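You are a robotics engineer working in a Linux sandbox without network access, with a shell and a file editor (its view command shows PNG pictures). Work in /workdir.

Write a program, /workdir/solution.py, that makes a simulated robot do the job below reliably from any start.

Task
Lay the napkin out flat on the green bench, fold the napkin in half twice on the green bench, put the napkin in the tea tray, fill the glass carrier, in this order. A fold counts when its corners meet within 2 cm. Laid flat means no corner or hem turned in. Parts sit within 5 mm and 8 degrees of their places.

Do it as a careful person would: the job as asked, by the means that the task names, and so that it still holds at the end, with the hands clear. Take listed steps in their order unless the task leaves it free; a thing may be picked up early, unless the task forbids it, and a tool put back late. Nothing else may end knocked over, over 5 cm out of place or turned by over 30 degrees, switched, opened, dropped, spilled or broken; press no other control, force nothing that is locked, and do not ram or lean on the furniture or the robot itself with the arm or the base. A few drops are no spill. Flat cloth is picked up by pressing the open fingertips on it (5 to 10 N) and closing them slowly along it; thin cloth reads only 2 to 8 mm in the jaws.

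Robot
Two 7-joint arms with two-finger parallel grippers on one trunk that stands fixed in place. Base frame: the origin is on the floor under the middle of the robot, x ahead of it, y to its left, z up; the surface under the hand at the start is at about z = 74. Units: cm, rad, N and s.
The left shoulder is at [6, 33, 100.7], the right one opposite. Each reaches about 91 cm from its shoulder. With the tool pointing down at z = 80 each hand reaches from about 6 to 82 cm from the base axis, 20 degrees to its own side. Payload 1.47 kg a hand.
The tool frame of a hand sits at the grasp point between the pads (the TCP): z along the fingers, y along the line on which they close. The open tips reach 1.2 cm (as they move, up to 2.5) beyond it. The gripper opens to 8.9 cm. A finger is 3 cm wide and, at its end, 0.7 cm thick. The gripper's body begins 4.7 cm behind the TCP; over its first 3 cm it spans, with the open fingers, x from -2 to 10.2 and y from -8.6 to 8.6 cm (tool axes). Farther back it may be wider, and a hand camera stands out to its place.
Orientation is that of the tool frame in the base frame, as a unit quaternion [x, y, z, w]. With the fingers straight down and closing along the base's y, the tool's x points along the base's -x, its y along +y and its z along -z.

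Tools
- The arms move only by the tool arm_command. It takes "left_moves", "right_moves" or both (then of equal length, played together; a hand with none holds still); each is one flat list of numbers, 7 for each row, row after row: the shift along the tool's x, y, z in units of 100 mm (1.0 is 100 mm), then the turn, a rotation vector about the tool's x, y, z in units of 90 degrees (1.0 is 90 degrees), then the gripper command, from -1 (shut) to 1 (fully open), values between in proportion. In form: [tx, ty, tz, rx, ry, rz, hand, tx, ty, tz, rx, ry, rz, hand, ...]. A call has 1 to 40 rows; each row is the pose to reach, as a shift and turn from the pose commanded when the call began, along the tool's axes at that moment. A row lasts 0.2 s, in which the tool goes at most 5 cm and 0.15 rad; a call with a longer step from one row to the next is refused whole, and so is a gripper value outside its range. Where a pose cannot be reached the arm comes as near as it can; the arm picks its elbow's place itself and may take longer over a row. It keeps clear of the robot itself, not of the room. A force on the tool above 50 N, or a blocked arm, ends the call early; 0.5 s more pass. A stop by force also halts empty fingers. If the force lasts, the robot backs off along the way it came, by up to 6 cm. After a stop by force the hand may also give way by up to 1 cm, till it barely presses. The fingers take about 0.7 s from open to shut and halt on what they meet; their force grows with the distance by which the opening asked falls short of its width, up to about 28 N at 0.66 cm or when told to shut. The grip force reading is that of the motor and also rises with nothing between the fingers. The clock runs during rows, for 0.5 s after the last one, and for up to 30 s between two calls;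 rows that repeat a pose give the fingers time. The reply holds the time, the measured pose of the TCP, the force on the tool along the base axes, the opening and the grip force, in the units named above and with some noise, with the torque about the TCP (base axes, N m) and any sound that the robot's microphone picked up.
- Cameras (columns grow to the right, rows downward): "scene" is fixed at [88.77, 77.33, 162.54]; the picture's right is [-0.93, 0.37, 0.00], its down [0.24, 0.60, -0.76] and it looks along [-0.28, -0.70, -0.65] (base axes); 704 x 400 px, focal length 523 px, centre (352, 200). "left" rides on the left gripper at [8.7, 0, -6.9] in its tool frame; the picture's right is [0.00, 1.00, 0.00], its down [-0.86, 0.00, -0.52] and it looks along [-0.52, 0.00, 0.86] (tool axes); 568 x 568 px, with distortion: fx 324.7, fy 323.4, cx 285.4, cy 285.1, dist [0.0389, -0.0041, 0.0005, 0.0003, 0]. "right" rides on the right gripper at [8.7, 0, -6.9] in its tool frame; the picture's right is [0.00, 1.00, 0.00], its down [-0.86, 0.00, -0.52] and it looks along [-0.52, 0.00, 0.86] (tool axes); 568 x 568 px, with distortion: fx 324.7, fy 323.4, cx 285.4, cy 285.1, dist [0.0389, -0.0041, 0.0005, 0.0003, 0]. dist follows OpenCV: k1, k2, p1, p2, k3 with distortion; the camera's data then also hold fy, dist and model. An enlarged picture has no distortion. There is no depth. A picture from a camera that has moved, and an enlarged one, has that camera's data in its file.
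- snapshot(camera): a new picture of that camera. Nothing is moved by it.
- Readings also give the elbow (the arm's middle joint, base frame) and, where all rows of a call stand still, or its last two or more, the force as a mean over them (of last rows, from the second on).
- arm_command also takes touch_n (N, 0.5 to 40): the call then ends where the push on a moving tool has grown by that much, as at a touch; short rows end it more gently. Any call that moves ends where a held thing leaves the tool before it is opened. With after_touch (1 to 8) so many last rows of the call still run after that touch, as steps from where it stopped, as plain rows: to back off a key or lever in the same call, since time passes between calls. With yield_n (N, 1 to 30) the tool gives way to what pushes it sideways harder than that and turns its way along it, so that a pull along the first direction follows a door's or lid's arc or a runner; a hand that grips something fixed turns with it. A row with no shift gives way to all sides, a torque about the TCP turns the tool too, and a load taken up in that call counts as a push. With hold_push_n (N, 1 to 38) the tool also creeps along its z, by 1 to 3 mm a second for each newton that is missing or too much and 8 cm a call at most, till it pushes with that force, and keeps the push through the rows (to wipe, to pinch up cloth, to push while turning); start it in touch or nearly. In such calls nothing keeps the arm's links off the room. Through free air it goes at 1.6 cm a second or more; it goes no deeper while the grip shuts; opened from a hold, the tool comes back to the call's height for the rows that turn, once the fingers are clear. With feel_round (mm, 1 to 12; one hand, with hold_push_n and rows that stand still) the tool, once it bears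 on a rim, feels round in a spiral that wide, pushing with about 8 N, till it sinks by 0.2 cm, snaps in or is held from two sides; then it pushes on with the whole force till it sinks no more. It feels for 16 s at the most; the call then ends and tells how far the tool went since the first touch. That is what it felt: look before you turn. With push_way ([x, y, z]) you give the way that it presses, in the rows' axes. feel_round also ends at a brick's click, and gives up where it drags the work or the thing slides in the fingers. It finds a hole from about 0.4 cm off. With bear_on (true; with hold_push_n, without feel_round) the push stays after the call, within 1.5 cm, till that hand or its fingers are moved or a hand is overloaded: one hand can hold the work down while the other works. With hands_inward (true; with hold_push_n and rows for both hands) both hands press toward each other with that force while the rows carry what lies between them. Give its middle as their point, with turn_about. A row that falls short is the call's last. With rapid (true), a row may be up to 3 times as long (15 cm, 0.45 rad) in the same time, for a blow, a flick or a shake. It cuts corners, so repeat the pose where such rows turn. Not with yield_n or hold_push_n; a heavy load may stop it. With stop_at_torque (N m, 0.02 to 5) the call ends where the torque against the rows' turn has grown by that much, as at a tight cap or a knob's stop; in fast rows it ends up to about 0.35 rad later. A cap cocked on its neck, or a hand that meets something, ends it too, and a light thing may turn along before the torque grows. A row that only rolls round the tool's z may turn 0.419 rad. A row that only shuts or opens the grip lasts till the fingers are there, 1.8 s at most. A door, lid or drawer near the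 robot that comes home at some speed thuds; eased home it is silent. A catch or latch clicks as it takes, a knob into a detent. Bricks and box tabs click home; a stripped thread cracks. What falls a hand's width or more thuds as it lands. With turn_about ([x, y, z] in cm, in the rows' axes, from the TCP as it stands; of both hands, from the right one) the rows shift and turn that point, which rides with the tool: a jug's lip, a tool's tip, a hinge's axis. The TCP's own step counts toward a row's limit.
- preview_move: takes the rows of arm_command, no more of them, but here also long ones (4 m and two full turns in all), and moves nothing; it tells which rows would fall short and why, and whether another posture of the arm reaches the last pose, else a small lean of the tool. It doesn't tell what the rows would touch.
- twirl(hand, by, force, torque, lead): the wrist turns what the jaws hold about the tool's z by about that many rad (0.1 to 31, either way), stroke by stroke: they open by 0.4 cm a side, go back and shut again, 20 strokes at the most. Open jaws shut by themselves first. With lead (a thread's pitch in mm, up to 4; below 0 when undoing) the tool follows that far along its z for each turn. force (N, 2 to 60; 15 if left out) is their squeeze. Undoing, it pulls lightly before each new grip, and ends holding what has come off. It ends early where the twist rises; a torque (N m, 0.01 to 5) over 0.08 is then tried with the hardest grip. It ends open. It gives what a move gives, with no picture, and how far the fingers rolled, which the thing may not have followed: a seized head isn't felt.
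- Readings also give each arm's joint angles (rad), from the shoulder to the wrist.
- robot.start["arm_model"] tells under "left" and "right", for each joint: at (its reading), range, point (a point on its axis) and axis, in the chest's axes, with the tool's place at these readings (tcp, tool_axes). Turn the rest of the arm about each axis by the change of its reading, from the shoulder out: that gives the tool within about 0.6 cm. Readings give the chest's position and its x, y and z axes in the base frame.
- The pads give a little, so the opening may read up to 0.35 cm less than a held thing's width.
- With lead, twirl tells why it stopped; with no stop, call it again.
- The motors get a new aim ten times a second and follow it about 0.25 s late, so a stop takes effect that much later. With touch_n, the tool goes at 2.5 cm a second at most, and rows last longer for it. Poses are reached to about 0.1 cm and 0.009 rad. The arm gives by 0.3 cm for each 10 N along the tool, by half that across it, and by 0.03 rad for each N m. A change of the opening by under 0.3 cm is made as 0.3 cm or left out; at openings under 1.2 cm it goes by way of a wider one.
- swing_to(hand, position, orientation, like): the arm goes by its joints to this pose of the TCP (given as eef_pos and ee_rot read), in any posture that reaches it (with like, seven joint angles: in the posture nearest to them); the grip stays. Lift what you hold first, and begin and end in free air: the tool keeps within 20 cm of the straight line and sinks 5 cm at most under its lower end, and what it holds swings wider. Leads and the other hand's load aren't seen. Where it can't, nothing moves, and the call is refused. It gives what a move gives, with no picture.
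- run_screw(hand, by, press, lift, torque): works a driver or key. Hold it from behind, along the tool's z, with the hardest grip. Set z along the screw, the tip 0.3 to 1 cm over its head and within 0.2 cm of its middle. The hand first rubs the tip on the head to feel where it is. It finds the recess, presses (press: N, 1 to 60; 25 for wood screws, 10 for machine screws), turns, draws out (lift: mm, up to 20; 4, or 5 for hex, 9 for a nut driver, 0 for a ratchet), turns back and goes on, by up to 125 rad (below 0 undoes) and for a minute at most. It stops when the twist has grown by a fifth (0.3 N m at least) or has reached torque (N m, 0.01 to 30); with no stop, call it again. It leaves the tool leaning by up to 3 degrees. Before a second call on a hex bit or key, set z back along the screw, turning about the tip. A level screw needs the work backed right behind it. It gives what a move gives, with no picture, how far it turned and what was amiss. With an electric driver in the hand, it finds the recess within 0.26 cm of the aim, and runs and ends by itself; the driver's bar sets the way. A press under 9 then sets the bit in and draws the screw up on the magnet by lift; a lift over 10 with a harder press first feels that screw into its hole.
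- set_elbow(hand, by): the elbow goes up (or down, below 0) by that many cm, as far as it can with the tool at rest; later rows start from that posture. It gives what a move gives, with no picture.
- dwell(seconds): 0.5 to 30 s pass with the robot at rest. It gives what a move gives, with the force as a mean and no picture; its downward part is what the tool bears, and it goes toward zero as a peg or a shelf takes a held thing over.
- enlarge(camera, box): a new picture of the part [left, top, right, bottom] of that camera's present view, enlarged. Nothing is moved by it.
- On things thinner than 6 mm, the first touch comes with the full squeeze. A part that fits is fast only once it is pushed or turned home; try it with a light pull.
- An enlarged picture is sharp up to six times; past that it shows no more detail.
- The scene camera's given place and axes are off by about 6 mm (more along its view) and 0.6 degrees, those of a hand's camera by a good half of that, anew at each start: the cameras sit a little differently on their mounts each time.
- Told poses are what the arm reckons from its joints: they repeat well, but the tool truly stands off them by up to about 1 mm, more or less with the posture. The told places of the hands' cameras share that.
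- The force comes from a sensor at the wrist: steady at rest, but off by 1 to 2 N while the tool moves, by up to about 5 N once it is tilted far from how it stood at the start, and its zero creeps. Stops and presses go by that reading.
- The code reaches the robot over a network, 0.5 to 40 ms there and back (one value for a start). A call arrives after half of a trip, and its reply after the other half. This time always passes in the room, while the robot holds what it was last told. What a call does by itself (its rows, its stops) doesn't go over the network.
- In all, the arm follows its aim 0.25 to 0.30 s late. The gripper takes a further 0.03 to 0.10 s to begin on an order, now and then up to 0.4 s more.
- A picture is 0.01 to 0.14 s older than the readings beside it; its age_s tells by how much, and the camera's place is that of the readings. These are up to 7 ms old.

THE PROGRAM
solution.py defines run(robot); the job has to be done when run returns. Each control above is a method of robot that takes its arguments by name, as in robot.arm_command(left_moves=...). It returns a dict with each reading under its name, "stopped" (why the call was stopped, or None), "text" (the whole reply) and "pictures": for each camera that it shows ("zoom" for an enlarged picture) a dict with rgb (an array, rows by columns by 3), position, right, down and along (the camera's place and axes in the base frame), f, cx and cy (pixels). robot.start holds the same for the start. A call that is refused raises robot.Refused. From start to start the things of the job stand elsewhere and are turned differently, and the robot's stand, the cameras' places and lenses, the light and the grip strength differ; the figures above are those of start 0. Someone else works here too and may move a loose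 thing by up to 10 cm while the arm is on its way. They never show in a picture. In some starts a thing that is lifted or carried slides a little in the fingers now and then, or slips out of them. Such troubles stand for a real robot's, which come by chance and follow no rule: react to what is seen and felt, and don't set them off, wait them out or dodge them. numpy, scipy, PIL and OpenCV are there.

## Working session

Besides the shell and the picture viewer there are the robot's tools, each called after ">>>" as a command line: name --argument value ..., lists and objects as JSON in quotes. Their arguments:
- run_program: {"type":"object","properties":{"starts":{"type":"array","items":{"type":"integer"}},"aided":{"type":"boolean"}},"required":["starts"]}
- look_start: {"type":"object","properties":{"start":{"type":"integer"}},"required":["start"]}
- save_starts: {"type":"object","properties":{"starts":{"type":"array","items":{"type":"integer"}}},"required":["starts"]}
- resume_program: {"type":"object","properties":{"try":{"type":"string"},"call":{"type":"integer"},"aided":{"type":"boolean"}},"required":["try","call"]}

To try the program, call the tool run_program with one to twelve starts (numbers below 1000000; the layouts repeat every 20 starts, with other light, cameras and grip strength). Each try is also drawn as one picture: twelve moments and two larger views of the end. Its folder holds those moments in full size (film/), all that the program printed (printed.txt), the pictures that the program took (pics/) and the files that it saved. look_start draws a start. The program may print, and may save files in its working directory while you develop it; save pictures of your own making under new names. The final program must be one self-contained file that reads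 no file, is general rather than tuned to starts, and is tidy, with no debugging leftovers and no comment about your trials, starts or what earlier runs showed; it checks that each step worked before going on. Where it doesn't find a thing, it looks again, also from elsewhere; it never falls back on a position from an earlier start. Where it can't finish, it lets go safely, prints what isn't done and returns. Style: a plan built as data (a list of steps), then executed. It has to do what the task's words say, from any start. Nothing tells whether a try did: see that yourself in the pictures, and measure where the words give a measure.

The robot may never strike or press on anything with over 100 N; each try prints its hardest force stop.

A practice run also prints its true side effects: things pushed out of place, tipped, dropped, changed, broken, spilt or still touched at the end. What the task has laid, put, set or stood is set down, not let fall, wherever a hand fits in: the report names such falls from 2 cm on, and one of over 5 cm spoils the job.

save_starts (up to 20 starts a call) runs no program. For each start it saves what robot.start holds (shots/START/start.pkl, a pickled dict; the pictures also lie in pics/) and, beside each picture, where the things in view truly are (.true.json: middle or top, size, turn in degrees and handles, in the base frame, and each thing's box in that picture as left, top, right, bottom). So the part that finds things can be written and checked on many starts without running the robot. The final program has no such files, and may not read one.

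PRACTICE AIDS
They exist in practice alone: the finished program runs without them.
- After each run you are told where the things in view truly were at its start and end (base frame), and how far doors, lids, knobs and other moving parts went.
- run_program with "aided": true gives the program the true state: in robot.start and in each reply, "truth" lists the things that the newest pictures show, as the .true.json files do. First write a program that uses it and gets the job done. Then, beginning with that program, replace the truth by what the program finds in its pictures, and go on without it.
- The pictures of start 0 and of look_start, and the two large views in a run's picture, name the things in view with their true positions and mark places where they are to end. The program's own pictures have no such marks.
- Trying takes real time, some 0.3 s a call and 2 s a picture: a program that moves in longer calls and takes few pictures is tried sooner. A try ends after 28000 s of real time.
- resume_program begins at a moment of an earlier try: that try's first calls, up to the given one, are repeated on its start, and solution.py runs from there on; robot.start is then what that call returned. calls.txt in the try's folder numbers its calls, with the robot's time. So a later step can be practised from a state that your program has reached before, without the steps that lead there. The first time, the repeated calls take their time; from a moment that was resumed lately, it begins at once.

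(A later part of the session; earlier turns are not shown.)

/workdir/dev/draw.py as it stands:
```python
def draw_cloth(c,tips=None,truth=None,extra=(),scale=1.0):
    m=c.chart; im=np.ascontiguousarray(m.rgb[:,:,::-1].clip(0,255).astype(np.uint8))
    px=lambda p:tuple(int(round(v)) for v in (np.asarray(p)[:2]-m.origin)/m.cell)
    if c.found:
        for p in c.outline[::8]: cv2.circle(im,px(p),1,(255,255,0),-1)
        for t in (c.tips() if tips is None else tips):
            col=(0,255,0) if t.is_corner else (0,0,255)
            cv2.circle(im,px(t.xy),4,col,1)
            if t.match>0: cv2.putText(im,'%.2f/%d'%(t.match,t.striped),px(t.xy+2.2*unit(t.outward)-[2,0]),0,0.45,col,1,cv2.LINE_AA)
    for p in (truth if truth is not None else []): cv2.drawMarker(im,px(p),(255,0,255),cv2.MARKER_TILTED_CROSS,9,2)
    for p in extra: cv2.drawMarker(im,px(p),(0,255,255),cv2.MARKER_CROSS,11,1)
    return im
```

```bash
cd /workdir; ls; ls parts dev; wc -l parts/*.py dev/*.py; cat parts/p1_geometry.py parts/p5_arms.py
```

```text
dev
parts
pics
runs
shots
solution.py
start0
viz
dev:
build.py
dbg.py
draw.py
e1.py
e2.py
e3.py
e4.py
e5.py
e6.py
e7.py
last.sh
load.py
mont.py
room.py
t1.py
t2.py
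vx.py
x1.py
xlib.py

parts:
p1_geometry.py
p2_view.py
p3_cloth.py
p4_things.py
p5_arms.py
p6_bench.py
p7_pinch.py
p8_napkin.py
   69 parts/p1_geometry.py
   90 parts/p2_view.py
   82 parts/p3_cloth.py
  155 parts/p4_things.py
  219 parts/p5_arms.py
  117 parts/p6_bench.py
  122 parts/p7_pinch.py
  144 parts/p8_napkin.py
    8 dev/build.py
   34 dev/dbg.py
   12 dev/draw.py
   20 dev/e1.py
    9 dev/e2.py
   13 dev/e3.py
    9 dev/e4.py
    9 dev/e5.py
   17 dev/e6.py
   15 dev/e7.py
    4 dev/load.py
   15 dev/mont.py
   31 dev/room.py
   14 dev/t1.py
   20 dev/t2.py
    5 dev/vx.py
   20 dev/x1.py
  102 dev/xlib.py
 1355 total
"""Lay a napkin flat, fold it twice, put it in the tea tray and fill the glass carrier.

Lengths are in cm and angles in degrees, all in the robot's base frame.
"""
import itertools
import math
from dataclasses import dataclass, replace

import cv2
import numpy as np
from scipy import ndimage, optimize
from scipy.spatial import cKDTree
from scipy.spatial.transform import Rotation

# ---------------------------------------------------------------- sizes
BENCH = 74.0                        # height of the bench top
NAPKIN = 33.5                       # side of the napkin
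CHECK, STRIPE = 3.35, 0.92          # period of its checks, width of a stripe
TRAY_HALF, TRAY_BASE, TRAY_ROUND = 12.4, 12.0, 1.8      # half widths, corner radius
TRAY_RIM, TRAY_FLOOR = BENCH + 2.2, BENCH + 0.4
GLASS_RADIUS, GLASS_RIM = 2.7, BENCH + 8.0
RING_RADIUS, RING_OFFSET, RING_HEIGHT = 2.76, 5.2, BENCH + 4.55
WIRE, FLOOR_RADIUS, HANDLE_TOP = 0.16, 3.0, BENCH + 13.3

SHOULDER = {"left": np.array([6.0, 33.0, 100.7]), "right": np.array([6.0, -33.0, 100.7])}
HANDS = tuple(SHOULDER)
CLEAR = BENCH + 20.0                # a hand travels over everything at this height
OPEN = 8.9                          # widest opening of the jaws
CAMERA = np.array([8.7, 0.0, -6.9])  # place of a hand's camera in its tool frame


class Failure(Exception):
    """A step could not be done."""


# ---------------------------------------------------------------- geometry
def unit(angle):
    """Unit vector(s) in the plane of the bench."""
    return np.stack([np.cos(np.radians(angle)), np.sin(np.radians(angle))], -1)


def heading(vector):
    return np.degrees(np.arctan2(vector[..., 1], vector[..., 0]))


def norm(vector):
    return np.linalg.norm(vector, axis=-1)


def wrap(angle, period=360.0):
    return (angle + period / 2) % period - period / 2


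def at_height(xy, z):
    xy = np.asarray(xy, float)
    return np.concatenate([xy, np.broadcast_to(z, xy.shape[:-1])[..., None]], -1)


def square(centre, turn, half):
    """Corners of a square: near left, near right, far right, far left at turn 0."""
    return centre + half * math.sqrt(2) * unit(turn + np.array([135.0, 225.0, 315.0, 45.0]))


def square_distance(xy, centre, turn, half):
    """Signed distance of points from a square's outline, below 0 inside."""
    local = np.abs((xy - centre) @ unit(turn + np.array([0.0, 90.0])).T) - half
    return norm(np.maximum(local, 0)) + np.minimum(local.max(-1), 0)


# ---------------------------------------------------------------- poses of a hand
@dataclass(frozen=True)
class Pose:
    """A hand's pose. The jaws close across yaw; lean is the way the fingers point off the vertical."""
    x: float
    y: float
    z: float
    yaw: float = 90.0
    lean_x: float = 0.0
    lean_y: float = 0.0
    grip: float = OPEN

    @property
    def xy(self):
        return np.array([self.x, self.y])

    @property
    def place(self):
        return np.array([self.x, self.y, self.z])

    @property
    def lean(self):
        return np.array([self.lean_x, self.lean_y])

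    @property
    def axes(self):
        tilt = Rotation.from_rotvec([self.lean_y, -self.lean_x, 0], degrees=True)
        turn = Rotation.from_rotvec([0, 0, self.yaw], degrees=True)
        return (tilt * turn).as_matrix() @ np.diag([-1.0, 1.0, -1.0])

    @property
    def numbers(self):
        return np.array([self.x, self.y, self.z, self.yaw, self.lean_x, self.lean_y, self.grip])

    def but(self, xy=None, lean=None, **changes):
        if xy is not None:
            changes.update(x=xy[0], y=xy[1])
        if lean is not None:
            changes.update(lean_x=lean[0], lean_y=lean[1])
        return replace(self, **changes)

    def over(self, height, surface=BENCH):
        """The same pose with the lowest point of the fingertips that high over a surface."""
        down = np.abs(self.axes[2])
        return self.but(z=surface + height + down @ [1.0, self.grip / 2 + 0.5, tip_length(self.grip)])

    def tip_at(self, xy):
        """The same pose with the point between the fingertips over xy."""
        return self.but(xy=xy - tip_length(self.grip) * self.axes[:2, 2])


def tip_length(grip):
    """How far the fingertips reach beyond the TCP."""
    return np.interp(grip, (0, 2, 4.5, 6, 7.5, OPEN), (2.55, 2.55, 2.4, 2.15, 1.75, 1.2))


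def wrist_of(hand, pose):
    along = pose.axes[:, 2]
    flange = pose.place - 24.7 * along
    across = SHOULDER[hand] - flange
    across = across - (across @ along) * along
    return flange + 7.6 * across / norm(across)


def bearing(hand, xy):
    return heading(xy - SHOULDER[hand][:2])


def within_reach(hand, pose):
    """Whether the arm takes this pose, with its last joint inside its range."""
    flange = pose.place - 24.7 * pose.axes[:, 2]
    return (norm(wrist_of(hand, pose) - SHOULDER[hand]) < 62.7
            and norm((flange - SHOULDER[hand])[:2]) > 15.5 and norm(pose.xy - SHOULDER[hand][:2]) > 26
            and 22 < pose.yaw - bearing(hand, pose.xy) < 338)


def leant_to_reach(hand, pose):
    """The pose with as much outward lean added as the arm needs to reach it."""
    for extra in range(0, 60, 2):
        leant = pose.but(lean=pose.lean + extra * unit(bearing(hand, pose.xy)))
        if norm(wrist_of(hand, leant) - SHOULDER[hand]) < 62.0 or norm(leant.lean) > 52:
            break
    return leant


def hand_points(pose):
    """Points that fill the shape of the fingers, the gripper and its camera."""
    half, tip = pose.grip / 2, tip_length(pose.grip)
    flare = 5.0 + 0.8 * half
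    boxes = [((-2.3, 2.3), (-flare, flare), (-8, -4.4)), ((-3.7, 3.7), (-5.2, 5.2), (-15, -8)),
             ((-5.6, -3.7), (-2.5, 2.5), (-12, -7.7)), ((7.4, 10.9), (-1.5, 1.5), (-10, -6.3)),
             ((3.7, 9), (0, 0), (-12, -12))]
    for side in (-1, 1):
        boxes += [((-1.5, 1.5), (side * half, side * (half + 0.7)), (tip - 0.8, tip)),
                  ((-1.5, 1.5), (side * half, side * (half + 1.4)), (-1.5, tip - 0.8)),
                  ((-1.8, 1.8), (side * half, side * (half + 3.0)), (-4.4, -2.5))]
    points = [np.stack(np.meshgrid(*[np.linspace(a, b, 1 + math.ceil(abs(b - a) / 1.6)) for a, b in box]), -1)
              for box in boxes]
    return pose.place + np.vstack([box.reshape(-1, 3) for box in points]) @ pose.axes.T


def arm_points(hand, pose):
    """Points along the middle of the wrist and the forearm, with the elbow up."""
    wrist = wrist_of(hand, pose)
    span = norm(wrist - SHOULDER[hand])
    way = (wrist - SHOULDER[hand]) / span
    up = np.array([0, 0, 1.0]) - way[2] * way
    along = np.clip((span ** 2 + 29.8 ** 2 - 35.1 ** 2) / (2 * span), -29.8, 29.8)
    elbow = SHOULDER[hand] + along * way + math.sqrt(29.8 ** 2 - along ** 2) * up / norm(up)
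    stem = pose.place - np.arange(16, 29, 3)[:, None] * pose.axes[:, 2]
    return np.vstack([stem, np.linspace(wrist, elbow, 12)])


def gap_between(poses):
    """The least distance between the two arms."""
    parts = [[(hand_points(pose), 0.3), (arm_points(hand, pose), 5.0)] for hand, pose in poses.items()]
    return min(cKDTree(a).query(b)[0].min() - ra - rb for (a, ra), (b, rb) in itertools.product(*parts))


def clearance(pose, posts):
    """The least distance of a hand from upright cylinders, given as rows (x, y, radius, top)."""
    points = hand_points(pose)[:, None]
    beside, above = norm(points[..., :2] - posts[:, :2]) - posts[:, 2], points[..., 2] - posts[:, 3]
    outside = np.hypot(np.maximum(beside, 0), np.maximum(above, 0))
    return (outside + np.minimum(np.maximum(beside, above), 0)).min(initial=99.0)


# ---------------------------------------------------------------- moving the arms
class Arms:
    """Moves both arms through poses and keeps their newest readings."""

    def __init__(self, robot):
        self.robot, self.reading = robot, robot.start
        self.grip = {hand: self.width(hand) if robot.start[hand + "_gripper_force"] < 8 else 0.0
                     for hand in HANDS}
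        self.mounts = {hand: np.zeros(6) for hand in HANDS}

    def width(self, hand):
        return self.reading[hand + "_gripper_width"]

    def force(self, hand):
        return np.array(self.reading[hand + "_wrist_force"])

    def pose(self, hand):
        place = np.array(self.reading[hand + "_eef_pos"], float)
        axes = Rotation.from_quat(self.reading[hand + "_ee_rot"]).as_matrix()
        lean = axes[:2, 2] / np.sinc(np.arccos(np.clip(-axes[2, 2], -1, 1)) / np.pi) * 180 / np.pi
        yaw = -heading((Pose(0, 0, 0, 0, *lean).axes.T @ axes)[:2, 0])
        roll = np.degrees(self.reading[hand + "_joint angles"][6]) * (1 if hand == "left" else -1)
        rough = bearing(hand, place[:2]) + 180 + roll
        return Pose(*place, rough + wrap(yaw - rough), *lean, self.grip[hand])

    def look(self, hand):
        return View(self.robot.snapshot(camera=hand)["pictures"][hand], self.mounts[hand])

    def move(self, *stops, step=4.5, fast=False, **options):
        """Go through stops, each a dict of poses by hand, with "step" for its own cm per row.

        Returns why the move was stopped, or None.
        """
        now = {hand: self.pose(hand).numbers for hand in HANDS if any(hand in stop for stop in stops)}
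        rows = []
        for stop in stops:
            goal = {hand: stop[hand].numbers if hand in stop else now[hand] for hand in now}
            count = stop.get("rows", 1)
            for hand in now:
                change = goal[hand] - now[hand]
                count = max(count, math.ceil(norm(change[:3]) / stop.get("step", 9.0 if fast else step)),
                            math.ceil(norm(change[3:6]) / (20 if fast else 7.5)))
            rows += [{hand: Pose(*(now[hand] + (goal[hand] - now[hand]) * (k + 1) / count)) for hand in now}
                     for k in range(count)]
            now = goal
        while rows:
            count = 1
            while count < min(len(rows), 40) and all(
                    np.abs(pose.numbers - rows[0][hand].numbers)[3:6].sum() < 150
                    for hand, pose in rows[count].items()):
                count += 1
            part, rows = rows[:count], rows[count:]
            moves = {hand + "_moves": [number for row in part for number in self.row(hand, row[hand])]
                     for hand in now}
            try:
                self.reading = self.robot.arm_command(**moves, **options, **({"rapid": True} if fast else {}))
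            except self.robot.Refused as refusal:
                trace("refused", refusal)  # DBG
                return str(refusal)
            trace_move(self, part[-1])  # DBG
            self.grip.update({hand: pose.grip for hand, pose in part[-1].items()})
            if self.reading["stopped"]:
                return self.reading["stopped"]
        return None

    def row(self, hand, goal):
        """A pose as a row of arm_command."""
        now = self.pose(hand)
        turn = Rotation.from_matrix(now.axes.T @ goal.axes).as_rotvec()
        numbers = [*((goal.place - now.place) @ now.axes / 10), *(turn / (np.pi / 2)),
                   np.clip(2 * goal.grip / OPEN - 1, -1, 1)]
        return [float(number) for number in numbers]

    def arrived(self, poses, slack=0.5):
        return all(norm(self.pose(hand).place - pose.place) < slack
                   and norm((self.pose(hand).numbers - pose.numbers)[3:6]) < 4 for hand, pose in poses.items())

    def travel(self, poses):
        """Take empty hands to poses, over everything on the bench. Returns whether they got there."""
        for _ in range(2):
            now = {hand: self.pose(hand) for hand in poses}
            stops = [{hand: pose.but(z=max(pose.z, CLEAR)) for hand, pose in stop.items()}
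                     for stop in (now, poses)]
            if all(pose.z > CLEAR - 0.5 for pose in now.values()):
                del stops[0]
            if any(pose.z < CLEAR for pose in poses.values()):
                stops += [stops[-1], {**poses, "step": 5.0}]
            if self.move(*stops, fast=True) is None and self.arrived(poses):
                return True
        return False
```

```bash
cd /workdir; cat parts/p6_bench.py parts/p7_pinch.py parts/p8_napkin.py
```

```text
# ---------------------------------------------------------------- what stands where
class Bench:
    """Finds the things on the bench and remembers where they were last seen."""

    def __init__(self, arms):
        self.arms = arms
        self.napkin = self.tray = self.carrier = None
        self.glasses = []
        self.front = 0.0            # x of the bench's front edge

    def posts(self, without=None):
        """Everything that a hand must keep clear of, as upright cylinders."""
        posts = [(*glass, GLASS_RADIUS, GLASS_RIM) for glass in self.glasses if glass is not without]
        posts += [(*ring, FLOOR_RADIUS, RING_HEIGHT + WIRE) for ring in ring_places(self.carrier)]
        posts.append((*self.carrier[:2], 2.2, HANDLE_TOP))
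        corners = square(self.tray[:2], self.tray[2], TRAY_HALF - 0.4)
        for a, b in zip(corners, np.roll(corners, 1, 0)):
            posts += [(*point, 0.55, TRAY_RIM) for point in np.linspace(a, b, 26)[1:-1]]
        return np.array(posts)

    def park(self, hand):
        """A pose to the side, out of the other hand's way."""
        side = 1 if hand == "left" else -1
        yaw = np.clip(self.arms.pose(hand).yaw, 60, 270)
        return Pose(38, self.napkin[1] + side * 36, CLEAR + 8, yaw, grip=self.arms.grip[hand])

    def view_pose(self, hand, centre, height, yaw):
        """The pose, if any, that has the camera this high over a place and the fingers beside it."""
        for tilt in (16, 22, 10, 4):
            pose = Pose(0, 0, 0, yaw, *(-tilt * unit(yaw)))
            eye = at_height(centre + 0.01 * height * (tilt - 16) * unit(yaw), BENCH + height)
            pose = Pose(*(eye - pose.axes @ CAMERA), yaw, *pose.lean)
            if within_reach(hand, pose):
                return pose
        return None

    def view(self, hand, centre, height, yaws):
        """Look down on a place, from the first of the yaws that the arm reaches, else from nearer."""
        other = HANDS[hand == "left"]
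        for back, yaw in itertools.product(range(0, 30, 3), yaws):
            pose = self.view_pose(hand, centre - back * unit(bearing(hand, centre)), height, yaw)
            if pose is None:
                continue
            poses = {hand: pose}
            if norm(self.arms.pose(other).xy - centre) < 30 or gap_between(
                    {hand: pose, other: self.arms.pose(other)}) < 6:
                poses[other] = self.park(other)
            if self.arms.travel(poses):
                return self.arms.look(hand)
        raise Failure("no view of the bench could be reached")

    def handy_yaws(self, hand, yaws=(90, 180, 270)):
        return sorted(yaws, key=lambda yaw: abs(yaw - self.arms.pose(hand).yaw))

    def survey(self):
        """Find everything from several sides, and from that the errors of the hands' cameras."""
        scene = View(self.arms.robot.start["pictures"]["scene"])
        middle = np.array([50.0, -15.0])
        cloth = Cloth(Map(scene, middle, 45, BENCH + 2, cell=0.25))
        self.napkin = cloth.centre if cloth.found else middle
        tray, carrier = find_tray(scene, middle, 70), find_carrier(scene, middle, 45)
        tray = self.napkin - (0, 30) if tray is None else tray[:2]
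        carrier = self.napkin + (0, 30) if carrier is None else carrier[:2]
        trace("scene", self.napkin, tray, carrier)  # DBG
        beside = carrier - (9, 0)
        tour = [("left", beside, 36, 45), ("left", carrier, 24, 150), ("left", beside, 36, 260)]
        turns = self.handy_yaws("right", (70, 270))
        tour += [("right", tray, 42, turns[0]), ("right", (tray + self.napkin) / 2, 30, 180),
                 ("right", self.napkin + (0, 6), 45, turns[1])]
        search = [("left", np.array([x, y]), 45, 180) for x, y in ((40, 10), (58, 20), (58, 0))]
        search += [("right", np.array([x, y]), 45, 180) for x, y in ((45, -55), (58, -35), (45, -15))]
        views = []
        for count, (hand, centre, height, yaw) in enumerate(tour + search, 1):
            views.append((hand, self.view(hand, centre, height, [yaw, 180])))
            if count >= len(tour) and self.take_stock(views):
                return
        raise Failure("the tray, the carrier or the glasses were not found")

    def take_stock(self, views):
        """Calibrate the cameras on these views and note what they show. True if nothing is missing."""
        self.arms.mounts = calibrate([(hand, view, landmarks(view, view.place[:2])) for hand, view in views])
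        views = [View(view.picture, self.arms.mounts[hand]) for hand, view in views]
        trays, carriers = ([pose for view in views if (pose := find(view, view.place[:2], 35)) is not None]
                           for find in (find_tray, find_carrier))
        if not trays or not carriers:
            return False
        self.tray, self.carrier = trays[0], carriers[0]
        seen = np.reshape([glass for view in views for glass in find_glasses(view, view.place[:2], 35)
                           if norm(glass - ring_places(self.carrier)).min() > 4.5], (-1, 2))
        self.glasses = []
        for glass in seen:
            same = seen[norm(seen - glass) < 1]
            if len(same) > 1 and all(norm(glass - known) > 4 for known in self.glasses):
                self.glasses.append(same.mean(0))
        for view in views:
            chart = Map(view, view.place[:2], 40, cell=0.5)
            green = ndimage.binary_opening(bare_bench(chart), iterations=2)
            if green.any():
                self.front = min(self.front or 99.0, chart.grid[largest_patch(green, green)][:, 0].min())
        trace("stock", self.arms.mounts, "rms %.3f" % calibrate.rms, self.tray, self.carrier, self.glasses, self.front)  # DBG
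        return len(self.glasses) >= 4

    def see_napkin(self, height=45.0, yaws=(90, 180, 270), z=BENCH + 0.2):
        """The napkin as seen whole from above."""
        for attempt, shift in enumerate([(0, 0), (0, 0), (0, 0), (8, 0), (-8, 0), (0, -20), (0, 20)]):
            order = np.roll(self.handy_yaws("right", yaws), -attempt)
            view = self.view("right", self.napkin + shift, height + 3 * min(attempt, 2), order)
            cloth = Cloth(Map(view, view.place[:2], 40, z, cell=0.2))
            if cloth.found:
                self.napkin = (cloth.outline.min(0) + cloth.outline.max(0)) / 2
                cloth = Cloth(Map(view, self.napkin, 28, z))
                trace_cloth(cloth)  # DBG
                if cloth.found and cloth.whole:
                    return cloth
        raise Failure("the napkin was not found")


# ---------------------------------------------------------------- pinching cloth
PINCH = 3.3         # opening with which the fingertips are set on the cloth


@dataclass
class Hold:
    """How a hand takes a tip of the napkin."""
    tip: Tip
    pose: Pose
    side: int       # the outer finger lies at the heading yaw + 90 * side
    cost: float

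    def outward(self, pose):
        return unit(pose.yaw + 90 * self.side)


class Fingers:
    """Pinches the napkin with one finger on the cloth and one on the bench, and lets it go."""

    def __init__(self, arms, bench):
        self.arms, self.bench = arms, bench

    def options(self, hand, tip, outward, leeway):
        """The best ways for a hand to pinch a tip, with the jaws closing about along outward."""
        posts, rough = self.bench.posts(), []
        for turn, side, lean in itertools.product(range(-leeway, leeway + 1, 15), (1, -1),
                                                  (0, 10, -10, 20, -20, 30, -30, 40, -40)):
            way = outward + turn
            yaw = bearing(hand, tip.xy) + (way - 90 * side - bearing(hand, tip.xy)) % 360
            pose = Pose(0, 0, 0, yaw, *(lean * unit(yaw)), PINCH).over(0)
            pose = pose.tip_at(tip.xy - 1.6 * unit(tip.outward) + 0.15 * unit(way))
            if within_reach(hand, pose) and within_reach(hand, pose.but(z=pose.z + 6)):
                cost = abs(turn) / 30 + abs(lean) / 25 + abs(yaw - self.arms.pose(hand).yaw) / 300
                rough.append(Hold(tip, pose, side, cost))
        holds = []
        for hold in sorted(rough, key=lambda hold: hold.cost)[:40]:
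            room = clearance(hold.pose, posts)
            if room > 0.3:
                holds.append(replace(hold, cost=hold.cost + 2 * max(0.0, 1.2 - room)))
        return sorted(holds, key=lambda hold: hold.cost)[:8]

    def choose(self, options):
        """The best holds, one from each hand's options, that keep the arms apart; or None."""
        for holds in sorted(itertools.product(*options.values()), key=lambda c: sum(h.cost for h in c)):
            holds = dict(zip(options, holds))
            if len(holds) == 1 or gap_between({hand: hold.pose for hand, hold in holds.items()}) > 2.5:
                return holds
        return None

    def aim(self, hand, hold):
        """The hold corrected by a close look, or None if the cloth is no longer there."""
        cloth = Cloth(Map(self.arms.look(hand), hold.tip.xy, 12, BENCH + 0.2, cell=0.06))
        trace_cloth(cloth, "aim", [hold.tip.xy])  # DBG
        if not cloth.found:
            return None
        places = [tip.xy for tip in cloth.tips() if norm(tip.xy - hold.tip.xy) < 1.0]
        places = np.array(places) if places else cloth.outline
        shift = places[norm(places - hold.tip.xy).argmin()] - hold.tip.xy
        trace("   aim", hand, shift)  # DBG
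        if norm(shift) > 1.5:
            return None
        return replace(hold, tip=replace(hold.tip, xy=hold.tip.xy + shift),
                       pose=hold.pose.but(xy=hold.pose.xy + shift))

    def take(self, holds):
        """Pinch the cloth and lift it a little. Returns whether every hand holds it."""
        arms = self.arms
        above = {hand: hold.pose.over(5.5) for hand, hold in holds.items()}
        for hand in HANDS:
            if hand not in holds and gap_between({**above, hand: arms.pose(hand)}) < 12:
                above[hand] = self.bench.park(hand)
        if not arms.travel(above):
            return False
        for hand in holds:
            holds[hand] = self.aim(hand, holds[hand])
        if None in holds.values():
            return False
        poses = {hand: hold.pose for hand, hold in holds.items()}
        if arms.move({hand: pose.over(1.2) for hand, pose in poses.items()},
                     {**{hand: pose.over(-0.1) for hand, pose in poses.items()}, "step": 0.5}):
            return False
        for _ in range(3):
            pushes = {hand: arms.force(hand)[2] for hand in holds}
            trace("   press", pushes, [arms.pose(h).z for h in holds])  # DBG
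            if all(4.5 < push < 10 for push in pushes.values()):
                break
            arms.move({hand: arms.pose(hand).but(z=arms.pose(hand).z + PRESS(push))
                       for hand, push in pushes.items()})
        shut = {hand: arms.pose(hand).but(xy=hold.pose.xy - EXP["follow"] * PINCH * hold.outward(hold.pose),
                                          z=arms.pose(hand).z + EXP["bear"] * arms.force(hand)[2], grip=0.0)
                for hand, hold in holds.items()}
        arms.move({**shut, "rows": EXP["rows"]})
        trace("   shut", [(arms.width(h), arms.force(h), arms.pose(h).z) for h in holds])  # DBG
        stopped = arms.move({hand: pose.over(0.3) for hand, pose in shut.items()},
                            {hand: pose.over(2.5) for hand, pose in shut.items()}, step=1.5)
        trace("   lifted", [arms.width(h) for h in holds])  # DBG
        return not stopped and self.holding(holds)

    def holding(self, holds):
        return all(self.arms.width(hand) > 0.07 for hand in holds)

    def let_go(self, holds):
        """Open a little and draw the fingers off the cloth, outward and up."""
        now = {hand: self.arms.pose(hand).but(grip=EXP["open"]) for hand in holds}
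        away = {hand: pose.but(xy=pose.xy + EXP["away"] * holds[hand].outward(pose), z=pose.z + EXP["rise"])
                for hand, pose in now.items()}
        self.arms.move({**now, "rows": 3}, {**away, "step": 0.8},
                       {hand: pose.but(z=pose.z + 5) for hand, pose in away.items()})

    def give_up(self, holds):
        """Lower whatever is still held to the bench and let it go."""
        held = [hand for hand in holds if self.arms.grip[hand] == 0 and self.arms.width(hand) > 0.07]
        if held:
            posts, low = self.bench.posts(), {}
            for hand in held:
                pose = self.arms.pose(hand)
                low[hand] = next((pose.over(height) for height in (1, 3, 6, 10, 15)
                                  if clearance(pose.over(height).but(grip=3), posts) > 1), pose)
            self.arms.move(low, step=3.0)
        self.arms.move({**{hand: self.arms.pose(hand).but(grip=3.0) for hand in holds}, "rows": 2})


# ---------------------------------------------------------------- laying the napkin out
class Napkin:
    """The steps that are done to the napkin."""

    def __init__(self, arms, bench):
        self.arms, self.bench, self.fingers = arms, bench, Fingers(arms, bench)
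        self.let_go_at = []         # corners where the hands last left them
        self.corners = None         # near left, near right, far right, far left

    def free_spot(self):
        """The centre and turn at which the flat napkin has most room and is well in reach."""
        posts = self.bench.posts()
        nearest = max(33.0, self.bench.front + 3.0) + NAPKIN / 2

        def merit(spot):
            room = (square_distance(posts[:, :2], spot[:2], spot[2], NAPKIN / 2) - posts[:, 2]).min()
            return min(room, 2 + 0.2 * (room - 2)) - 0.1 * (spot[0] - nearest) - 0.04 * abs(spot[2])

        spots = itertools.product(nearest + np.arange(0, 4, 1.5),
                                  np.arange(self.bench.tray[1] + 24, self.bench.tray[1] + 48, 0.25),
                                  range(-10, 11, 2))
        spot = max(map(np.array, spots), key=merit)
        return spot[:2], spot[2]

    def flat_corners(self, cloth):
        """The napkin's corners if it lies flat, with no corner or hem turned in; else None."""
        tips = sorted(cloth.tips(), key=lambda tip: -tip.match)[:4]
        if len(tips) < 4 or min(tip.match for tip in tips) < 0.85:
            return None
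        tips.sort(key=lambda tip: (heading(tip.xy - cloth.centre) - 90) % 360)
        corners = np.array([tip.xy for tip in tips])
        sides = norm(corners - np.roll(corners, 1, 0))
        skew = abs(norm(corners[0] - corners[2]) - norm(corners[1] - corners[3]))
        trace("   four corners", sides, "skew", skew, "area", cloth.area / NAPKIN ** 2, [round(t.match, 2) for t in tips])  # DBG
        flat = sides.min() > NAPKIN - 1.7 and skew < 3.5 and cloth.area > 0.95 * NAPKIN ** 2
        return tips if flat else None

    def pairs(self, cloth):
        """Pairs of tips to lift the napkin by, each with a price; a tip and None for one hand."""
        tips = cloth.tips()
        for left in self.let_go_at:
            tip = min(tips, key=lambda tip: norm(tip.xy - left.xy))
            if norm(tip.xy - left.xy) < 3.5 and not tip.is_corner and left.is_corner:
                tip.match, tip.striped = 0.79, left.striped
        corners = [tip for tip in tips if tip.is_corner]
        for a, b in itertools.combinations(corners, 2):
            if (a.striped + b.striped) % 2 == 1 and 14 < norm(a.xy - b.xy) < NAPKIN + 2.5:
                yield 12 * (2 - a.match - b.match), a, b
        line = cloth.outline
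        edges = [Tip(line[k], heading(line[(k + 15) % len(line)] - line[k - 15]) - 90)
                 for k in range(0, len(line), 30)]
        for a, b in itertools.product(corners, tips + edges):
            if EXP["least"] < norm(a.xy - b.xy) < 38 and not b.is_corner:
                yield 20 + abs(norm(a.xy - b.xy) - 32) / 2 - 3 * b.match, a, b
        for tip in tips:
            yield (40 - tip.match if tip.is_corner else 60 - norm(tip.xy - cloth.centre) / 3), tip, None

    def best_holds(self, cloth):
        spread_out = cloth.area > 0.8 * NAPKIN ** 2
        best, least = None, np.inf
        for price, a, b in sorted(self.pairs(cloth), key=lambda pair: pair[0]):
            for left, right in ((a, b), (b, a)):
                tips = {hand: tip for hand, tip in zip(HANDS, (left, right)) if tip is not None}
                across = heading(left.xy - right.xy) if len(tips) == 2 else 90.0
                cost = price + abs(wrap(across - 90)) / 60 + (right is None)
                if cost >= least or abs(wrap(across - 90)) > 125:
                    continue
                options = {}
                for hand, tip in tips.items():
                    outward = tip.outward
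                    if spread_out and tip.hems and len(tips) == 2:      # close along a side hem
                        outward = min(tip.hems, key=lambda hem: abs(wrap(hem - across - 90, 180))) + 180
                    options[hand] = self.fingers.options(hand, tip, outward, 15 if spread_out else 30)
                holds = self.fingers.choose(options)
                if holds and cost + sum(hold.cost for hold in holds.values()) < least:
                    best, least = holds, cost + sum(hold.cost for hold in holds.values())
        trace("holds", least, {h: (k.tip.xy, round(k.tip.match, 2), k.tip.striped, k.pose.numbers[3:6], k.side) for h, k in (best or {}).items()})  # DBG
        return best

    def lay_flat(self):
        """Lift the napkin by the best corners in sight and drag it down onto the bench, till it is flat."""
        for _ in range(EXP["tries"]):
            cloth = self.bench.see_napkin()
            self.corners = self.flat_corners(cloth)
            if self.corners is not None:
                return
            holds = self.best_holds(cloth)
            if holds is None:
                raise Failure("no part of the napkin is in reach")
            if not (self.fingers.take(holds) and self.lay(holds)):
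                self.fingers.give_up(holds)
        raise Failure("the napkin did not come to lie flat")

    def lay(self, holds):
        """Let the held napkin hang, draw it taut, and drag it down toward the robot."""
        arms, two = self.arms, len(holds) == 2
        centre, turn = self.free_spot()
        tips = [hold.tip for hold in holds.values()]
        square_on = two and all(tip.is_corner for tip in tips)
        end = centre - (NAPKIN / 2 - 1.5) * unit(turn)
        if not two:
            end, turn = end + 4 * unit(turn + 90), turn - 12
        drop = 31.0 if square_on else 35.0 if two else 44.0
        span = min(norm(tips[0].xy - tips[-1].xy), 24.0)
        yaws = {}
        for hand, hold in holds.items():        # the jaws close along the way of the drag
            choices = [yaw for yaw in (turn + 90, turn + 270) if hand == "right" or yaw < 180]
            flipped = {yaw: abs(wrap(yaw + 90 * hold.side - turn)) < 90 for yaw in choices}
            yaws[hand] = min(choices, key=lambda yaw: abs(yaw - hold.pose.yaw) + 40 * flipped[yaw])

        def poses(back, height, lean=EXP["lean"]):
            stop = {}
            for hand in holds:
                xy = end + back * unit(turn) + (span / 2 if hand == "left" else -span / 2) * unit(turn + 90)
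                pose = Pose(*xy, BENCH + height + 2.5, yaws[hand], *(lean * unit(turn)), 0.0)
                stop[hand] = leant_to_reach(hand, pose).over(height).tip_at(xy)
            return stop

        run = drop + (6 if two else 1)
        raised = {hand: arms.pose(hand).over(17) for hand in holds}
        if arms.move(raised, poses(run / 2, drop + 3), poses(run, drop + 3)) or not self.fingers.holding(holds):
            return False
        if two:
            span = 48.0
            stopped = arms.move(poses(run, drop + 3), step=1.0, touch_n=2.5)
            ends = [arms.pose(hand).place + 2.5 * arms.pose(hand).axes[:, 2] for hand in HANDS]
            span = min(norm(ends[0] - ends[1]) - EXP["slack"], 31.5)
            trace("   taut", norm(ends[0] - ends[1]), [arms.force(h) for h in HANDS], [arms.width(h) for h in HANDS])  # DBG
            trace_truth("   hung")  # DBG
            if not self.fingers.holding(holds):
                return False
        slope = [{**poses(2 + share * (run - 2), 1 + share * (drop + 1)), "step": 2.5} for share in (0.66, 0.33, 0)]
        stopped = arms.move({**poses(run, drop + 2), "rows": 2}, *slope, {**poses(0, EXP["height"]), "step": 1.0})
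        trace_truth("   laid")  # DBG
        if stopped or not self.fingers.holding(holds):
            return False
        self.let_go_at = [replace(hold.tip, xy=arms.pose(hand).xy) for hand, hold in holds.items()]
        for hand, hold in holds.items():
            hold.side = 1 if yaws[hand] < 180 else -1
        self.fingers.let_go(holds)
        self.bench.napkin = centre
        return True
```

```bash
cd /workdir; cat dev/dbg.py dev/x1.py dev/build.py dev/load.py
```

```text
import time as _time, pickle as _pickle
np.set_printoptions(precision=2,suppress=True,linewidth=220)
_T0=_time.time(); DBG={'n':0,'robot':None,'truth':None,'t':0,'call':0}
def trace(*a):
    with open('log.txt','a') as f: print('%5.1f'%DBG['t'],*[('%.2f'%v if isinstance(v,(float,np.floating)) else v) for v in a],file=f)
def truth(name='napkin'):
    return [t for t in DBG['truth'] or [] if t['name']==name]
def own():
    t=truth(); return np.array(t[0]['own_corners']) if t else None
def trace_move(arms,goal):
    r=arms.reading; DBG['t']=r['time_s']
    odd=[l[:200] for l in r['text'].split('\n') if 'short' in l or 'sound' in l]
    with open('moves.txt','a') as f:
        print(DBG['call'],'%.1f'%r['time_s'],'real %.0f'%(_time.time()-_T0),*[f"{h[0]} {arms.pose(h).numbers[:6].round(1)} w{arms.width(h)} F{r[h+'_wrist_force']}" for h in goal],r['stopped'] or '',*odd,file=f)
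    if odd or r['stopped']: trace('   !!',(r['stopped'] or '')[:90],*odd,*[g.numbers for g in goal.values()])
def trace_truth(tag):
    t=truth()
    if t: trace(tag,'call',DBG['call'],'truth',t[0]['own_corners'],t[0]['lies_open'],t[0]['top_z'])
def save(im,tag):
    DBG['n']+=1; cv2.putText(im,'%d %s t%.0f c%d'%(DBG['n'],tag,DBG['t'],DBG['call']),(4,im.shape[0]-6),0,0.5,(255,255,255),1,cv2.LINE_AA); cv2.imwrite('d%02d_%s.jpg'%(DBG['n'],tag),im)
def trace_cloth(c,tag='top',extra=()):
    save(draw_cloth(c,truth=own(),extra=extra),tag)
    if tag=='top': trace_truth('   seen area %.0f whole %s'%(c.area,c.found and c.whole))
class Spy:
    def __init__(s,robot): s._r=robot; s.Refused=robot.Refused; s.start=robot.start; DBG['truth']=robot.start.get('truth'); DBG['t']=robot.start.get('time_s',0)
    def __getattr__(s,k):
        def call(**kw):
            DBG['call']+=1
            o=getattr(s._r,k)(**kw)
            if o.get('truth'):
                names={t['name'] for t in o['truth']}
                DBG['truth']=o['truth']+[t for t in DBG['truth'] or [] if t['name'] not in names]
            return o
        return call
import os
EXP=dict(follow=0.0,bear=0.0,rows=1,open=2.5,away=1.5,rise=1.5,lean=20,height=0.4,slack=0.6,least=24,tries=5)
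def PRESS(push): return float(np.clip((push-7)*0.03,-0.2,0.4))
LAY={(52,-20,-53):0}
def variant(robot):
    import re
    m=re.search(r'start(\d+)',os.getcwd()); 
    return int(m.group(1)) if m else int(abs(robot.start['left_eef_pos'][0]*100))
def run(robot):
    v=variant(robot); robot=Spy(robot); trace(os.getcwd(),v)
    if v%2: EXP.update(follow=0.5,rows=5)
    if v%4>=2: EXP.update(least=17)
    if v%3==1: EXP.update(height=1.5,open=2.0)
    if v%3==2: EXP.update(lean=35,open=1.5,rise=1.0,away=2.5)
    trace(EXP)
    arms=Arms(robot); bench=Bench(arms); nap=Napkin(arms,bench)
    try:
        bench.survey(); trace('spot',nap.free_spot())
        nap.lay_flat(); trace('FLAT')
    except Failure as e: trace('FAIL',e)
import sys,glob,re
# build.py final | build.py dev [extra.py]
src=''.join(open(f).read() for f in sorted(glob.glob('/workdir/parts/p*.py')))
if sys.argv[1]=='final':
    src='\n'.join(l for l in src.split('\n') if not l.endswith('# DBG')).rstrip()+'\n'
else:
    src+=open('/workdir/dev/draw.py').read()+open('/workdir/dev/dbg.py').read()+''.join(open(f).read() for f in sys.argv[2:])
compile(src,'s','exec'); open('/workdir/solution.py','w').write(src); print(len(src.split('\n')),'lines')
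import sys,glob,time; sys.path.insert(0,'/workdir/dev')
from vx import *
for f in sorted(glob.glob('/workdir/parts/p[1-4]*.py'))+['/workdir/dev/draw.py']: exec(compile(open(f).read(),f,'exec'))
np.set_printoptions(precision=2,suppress=True,linewidth=200)
```

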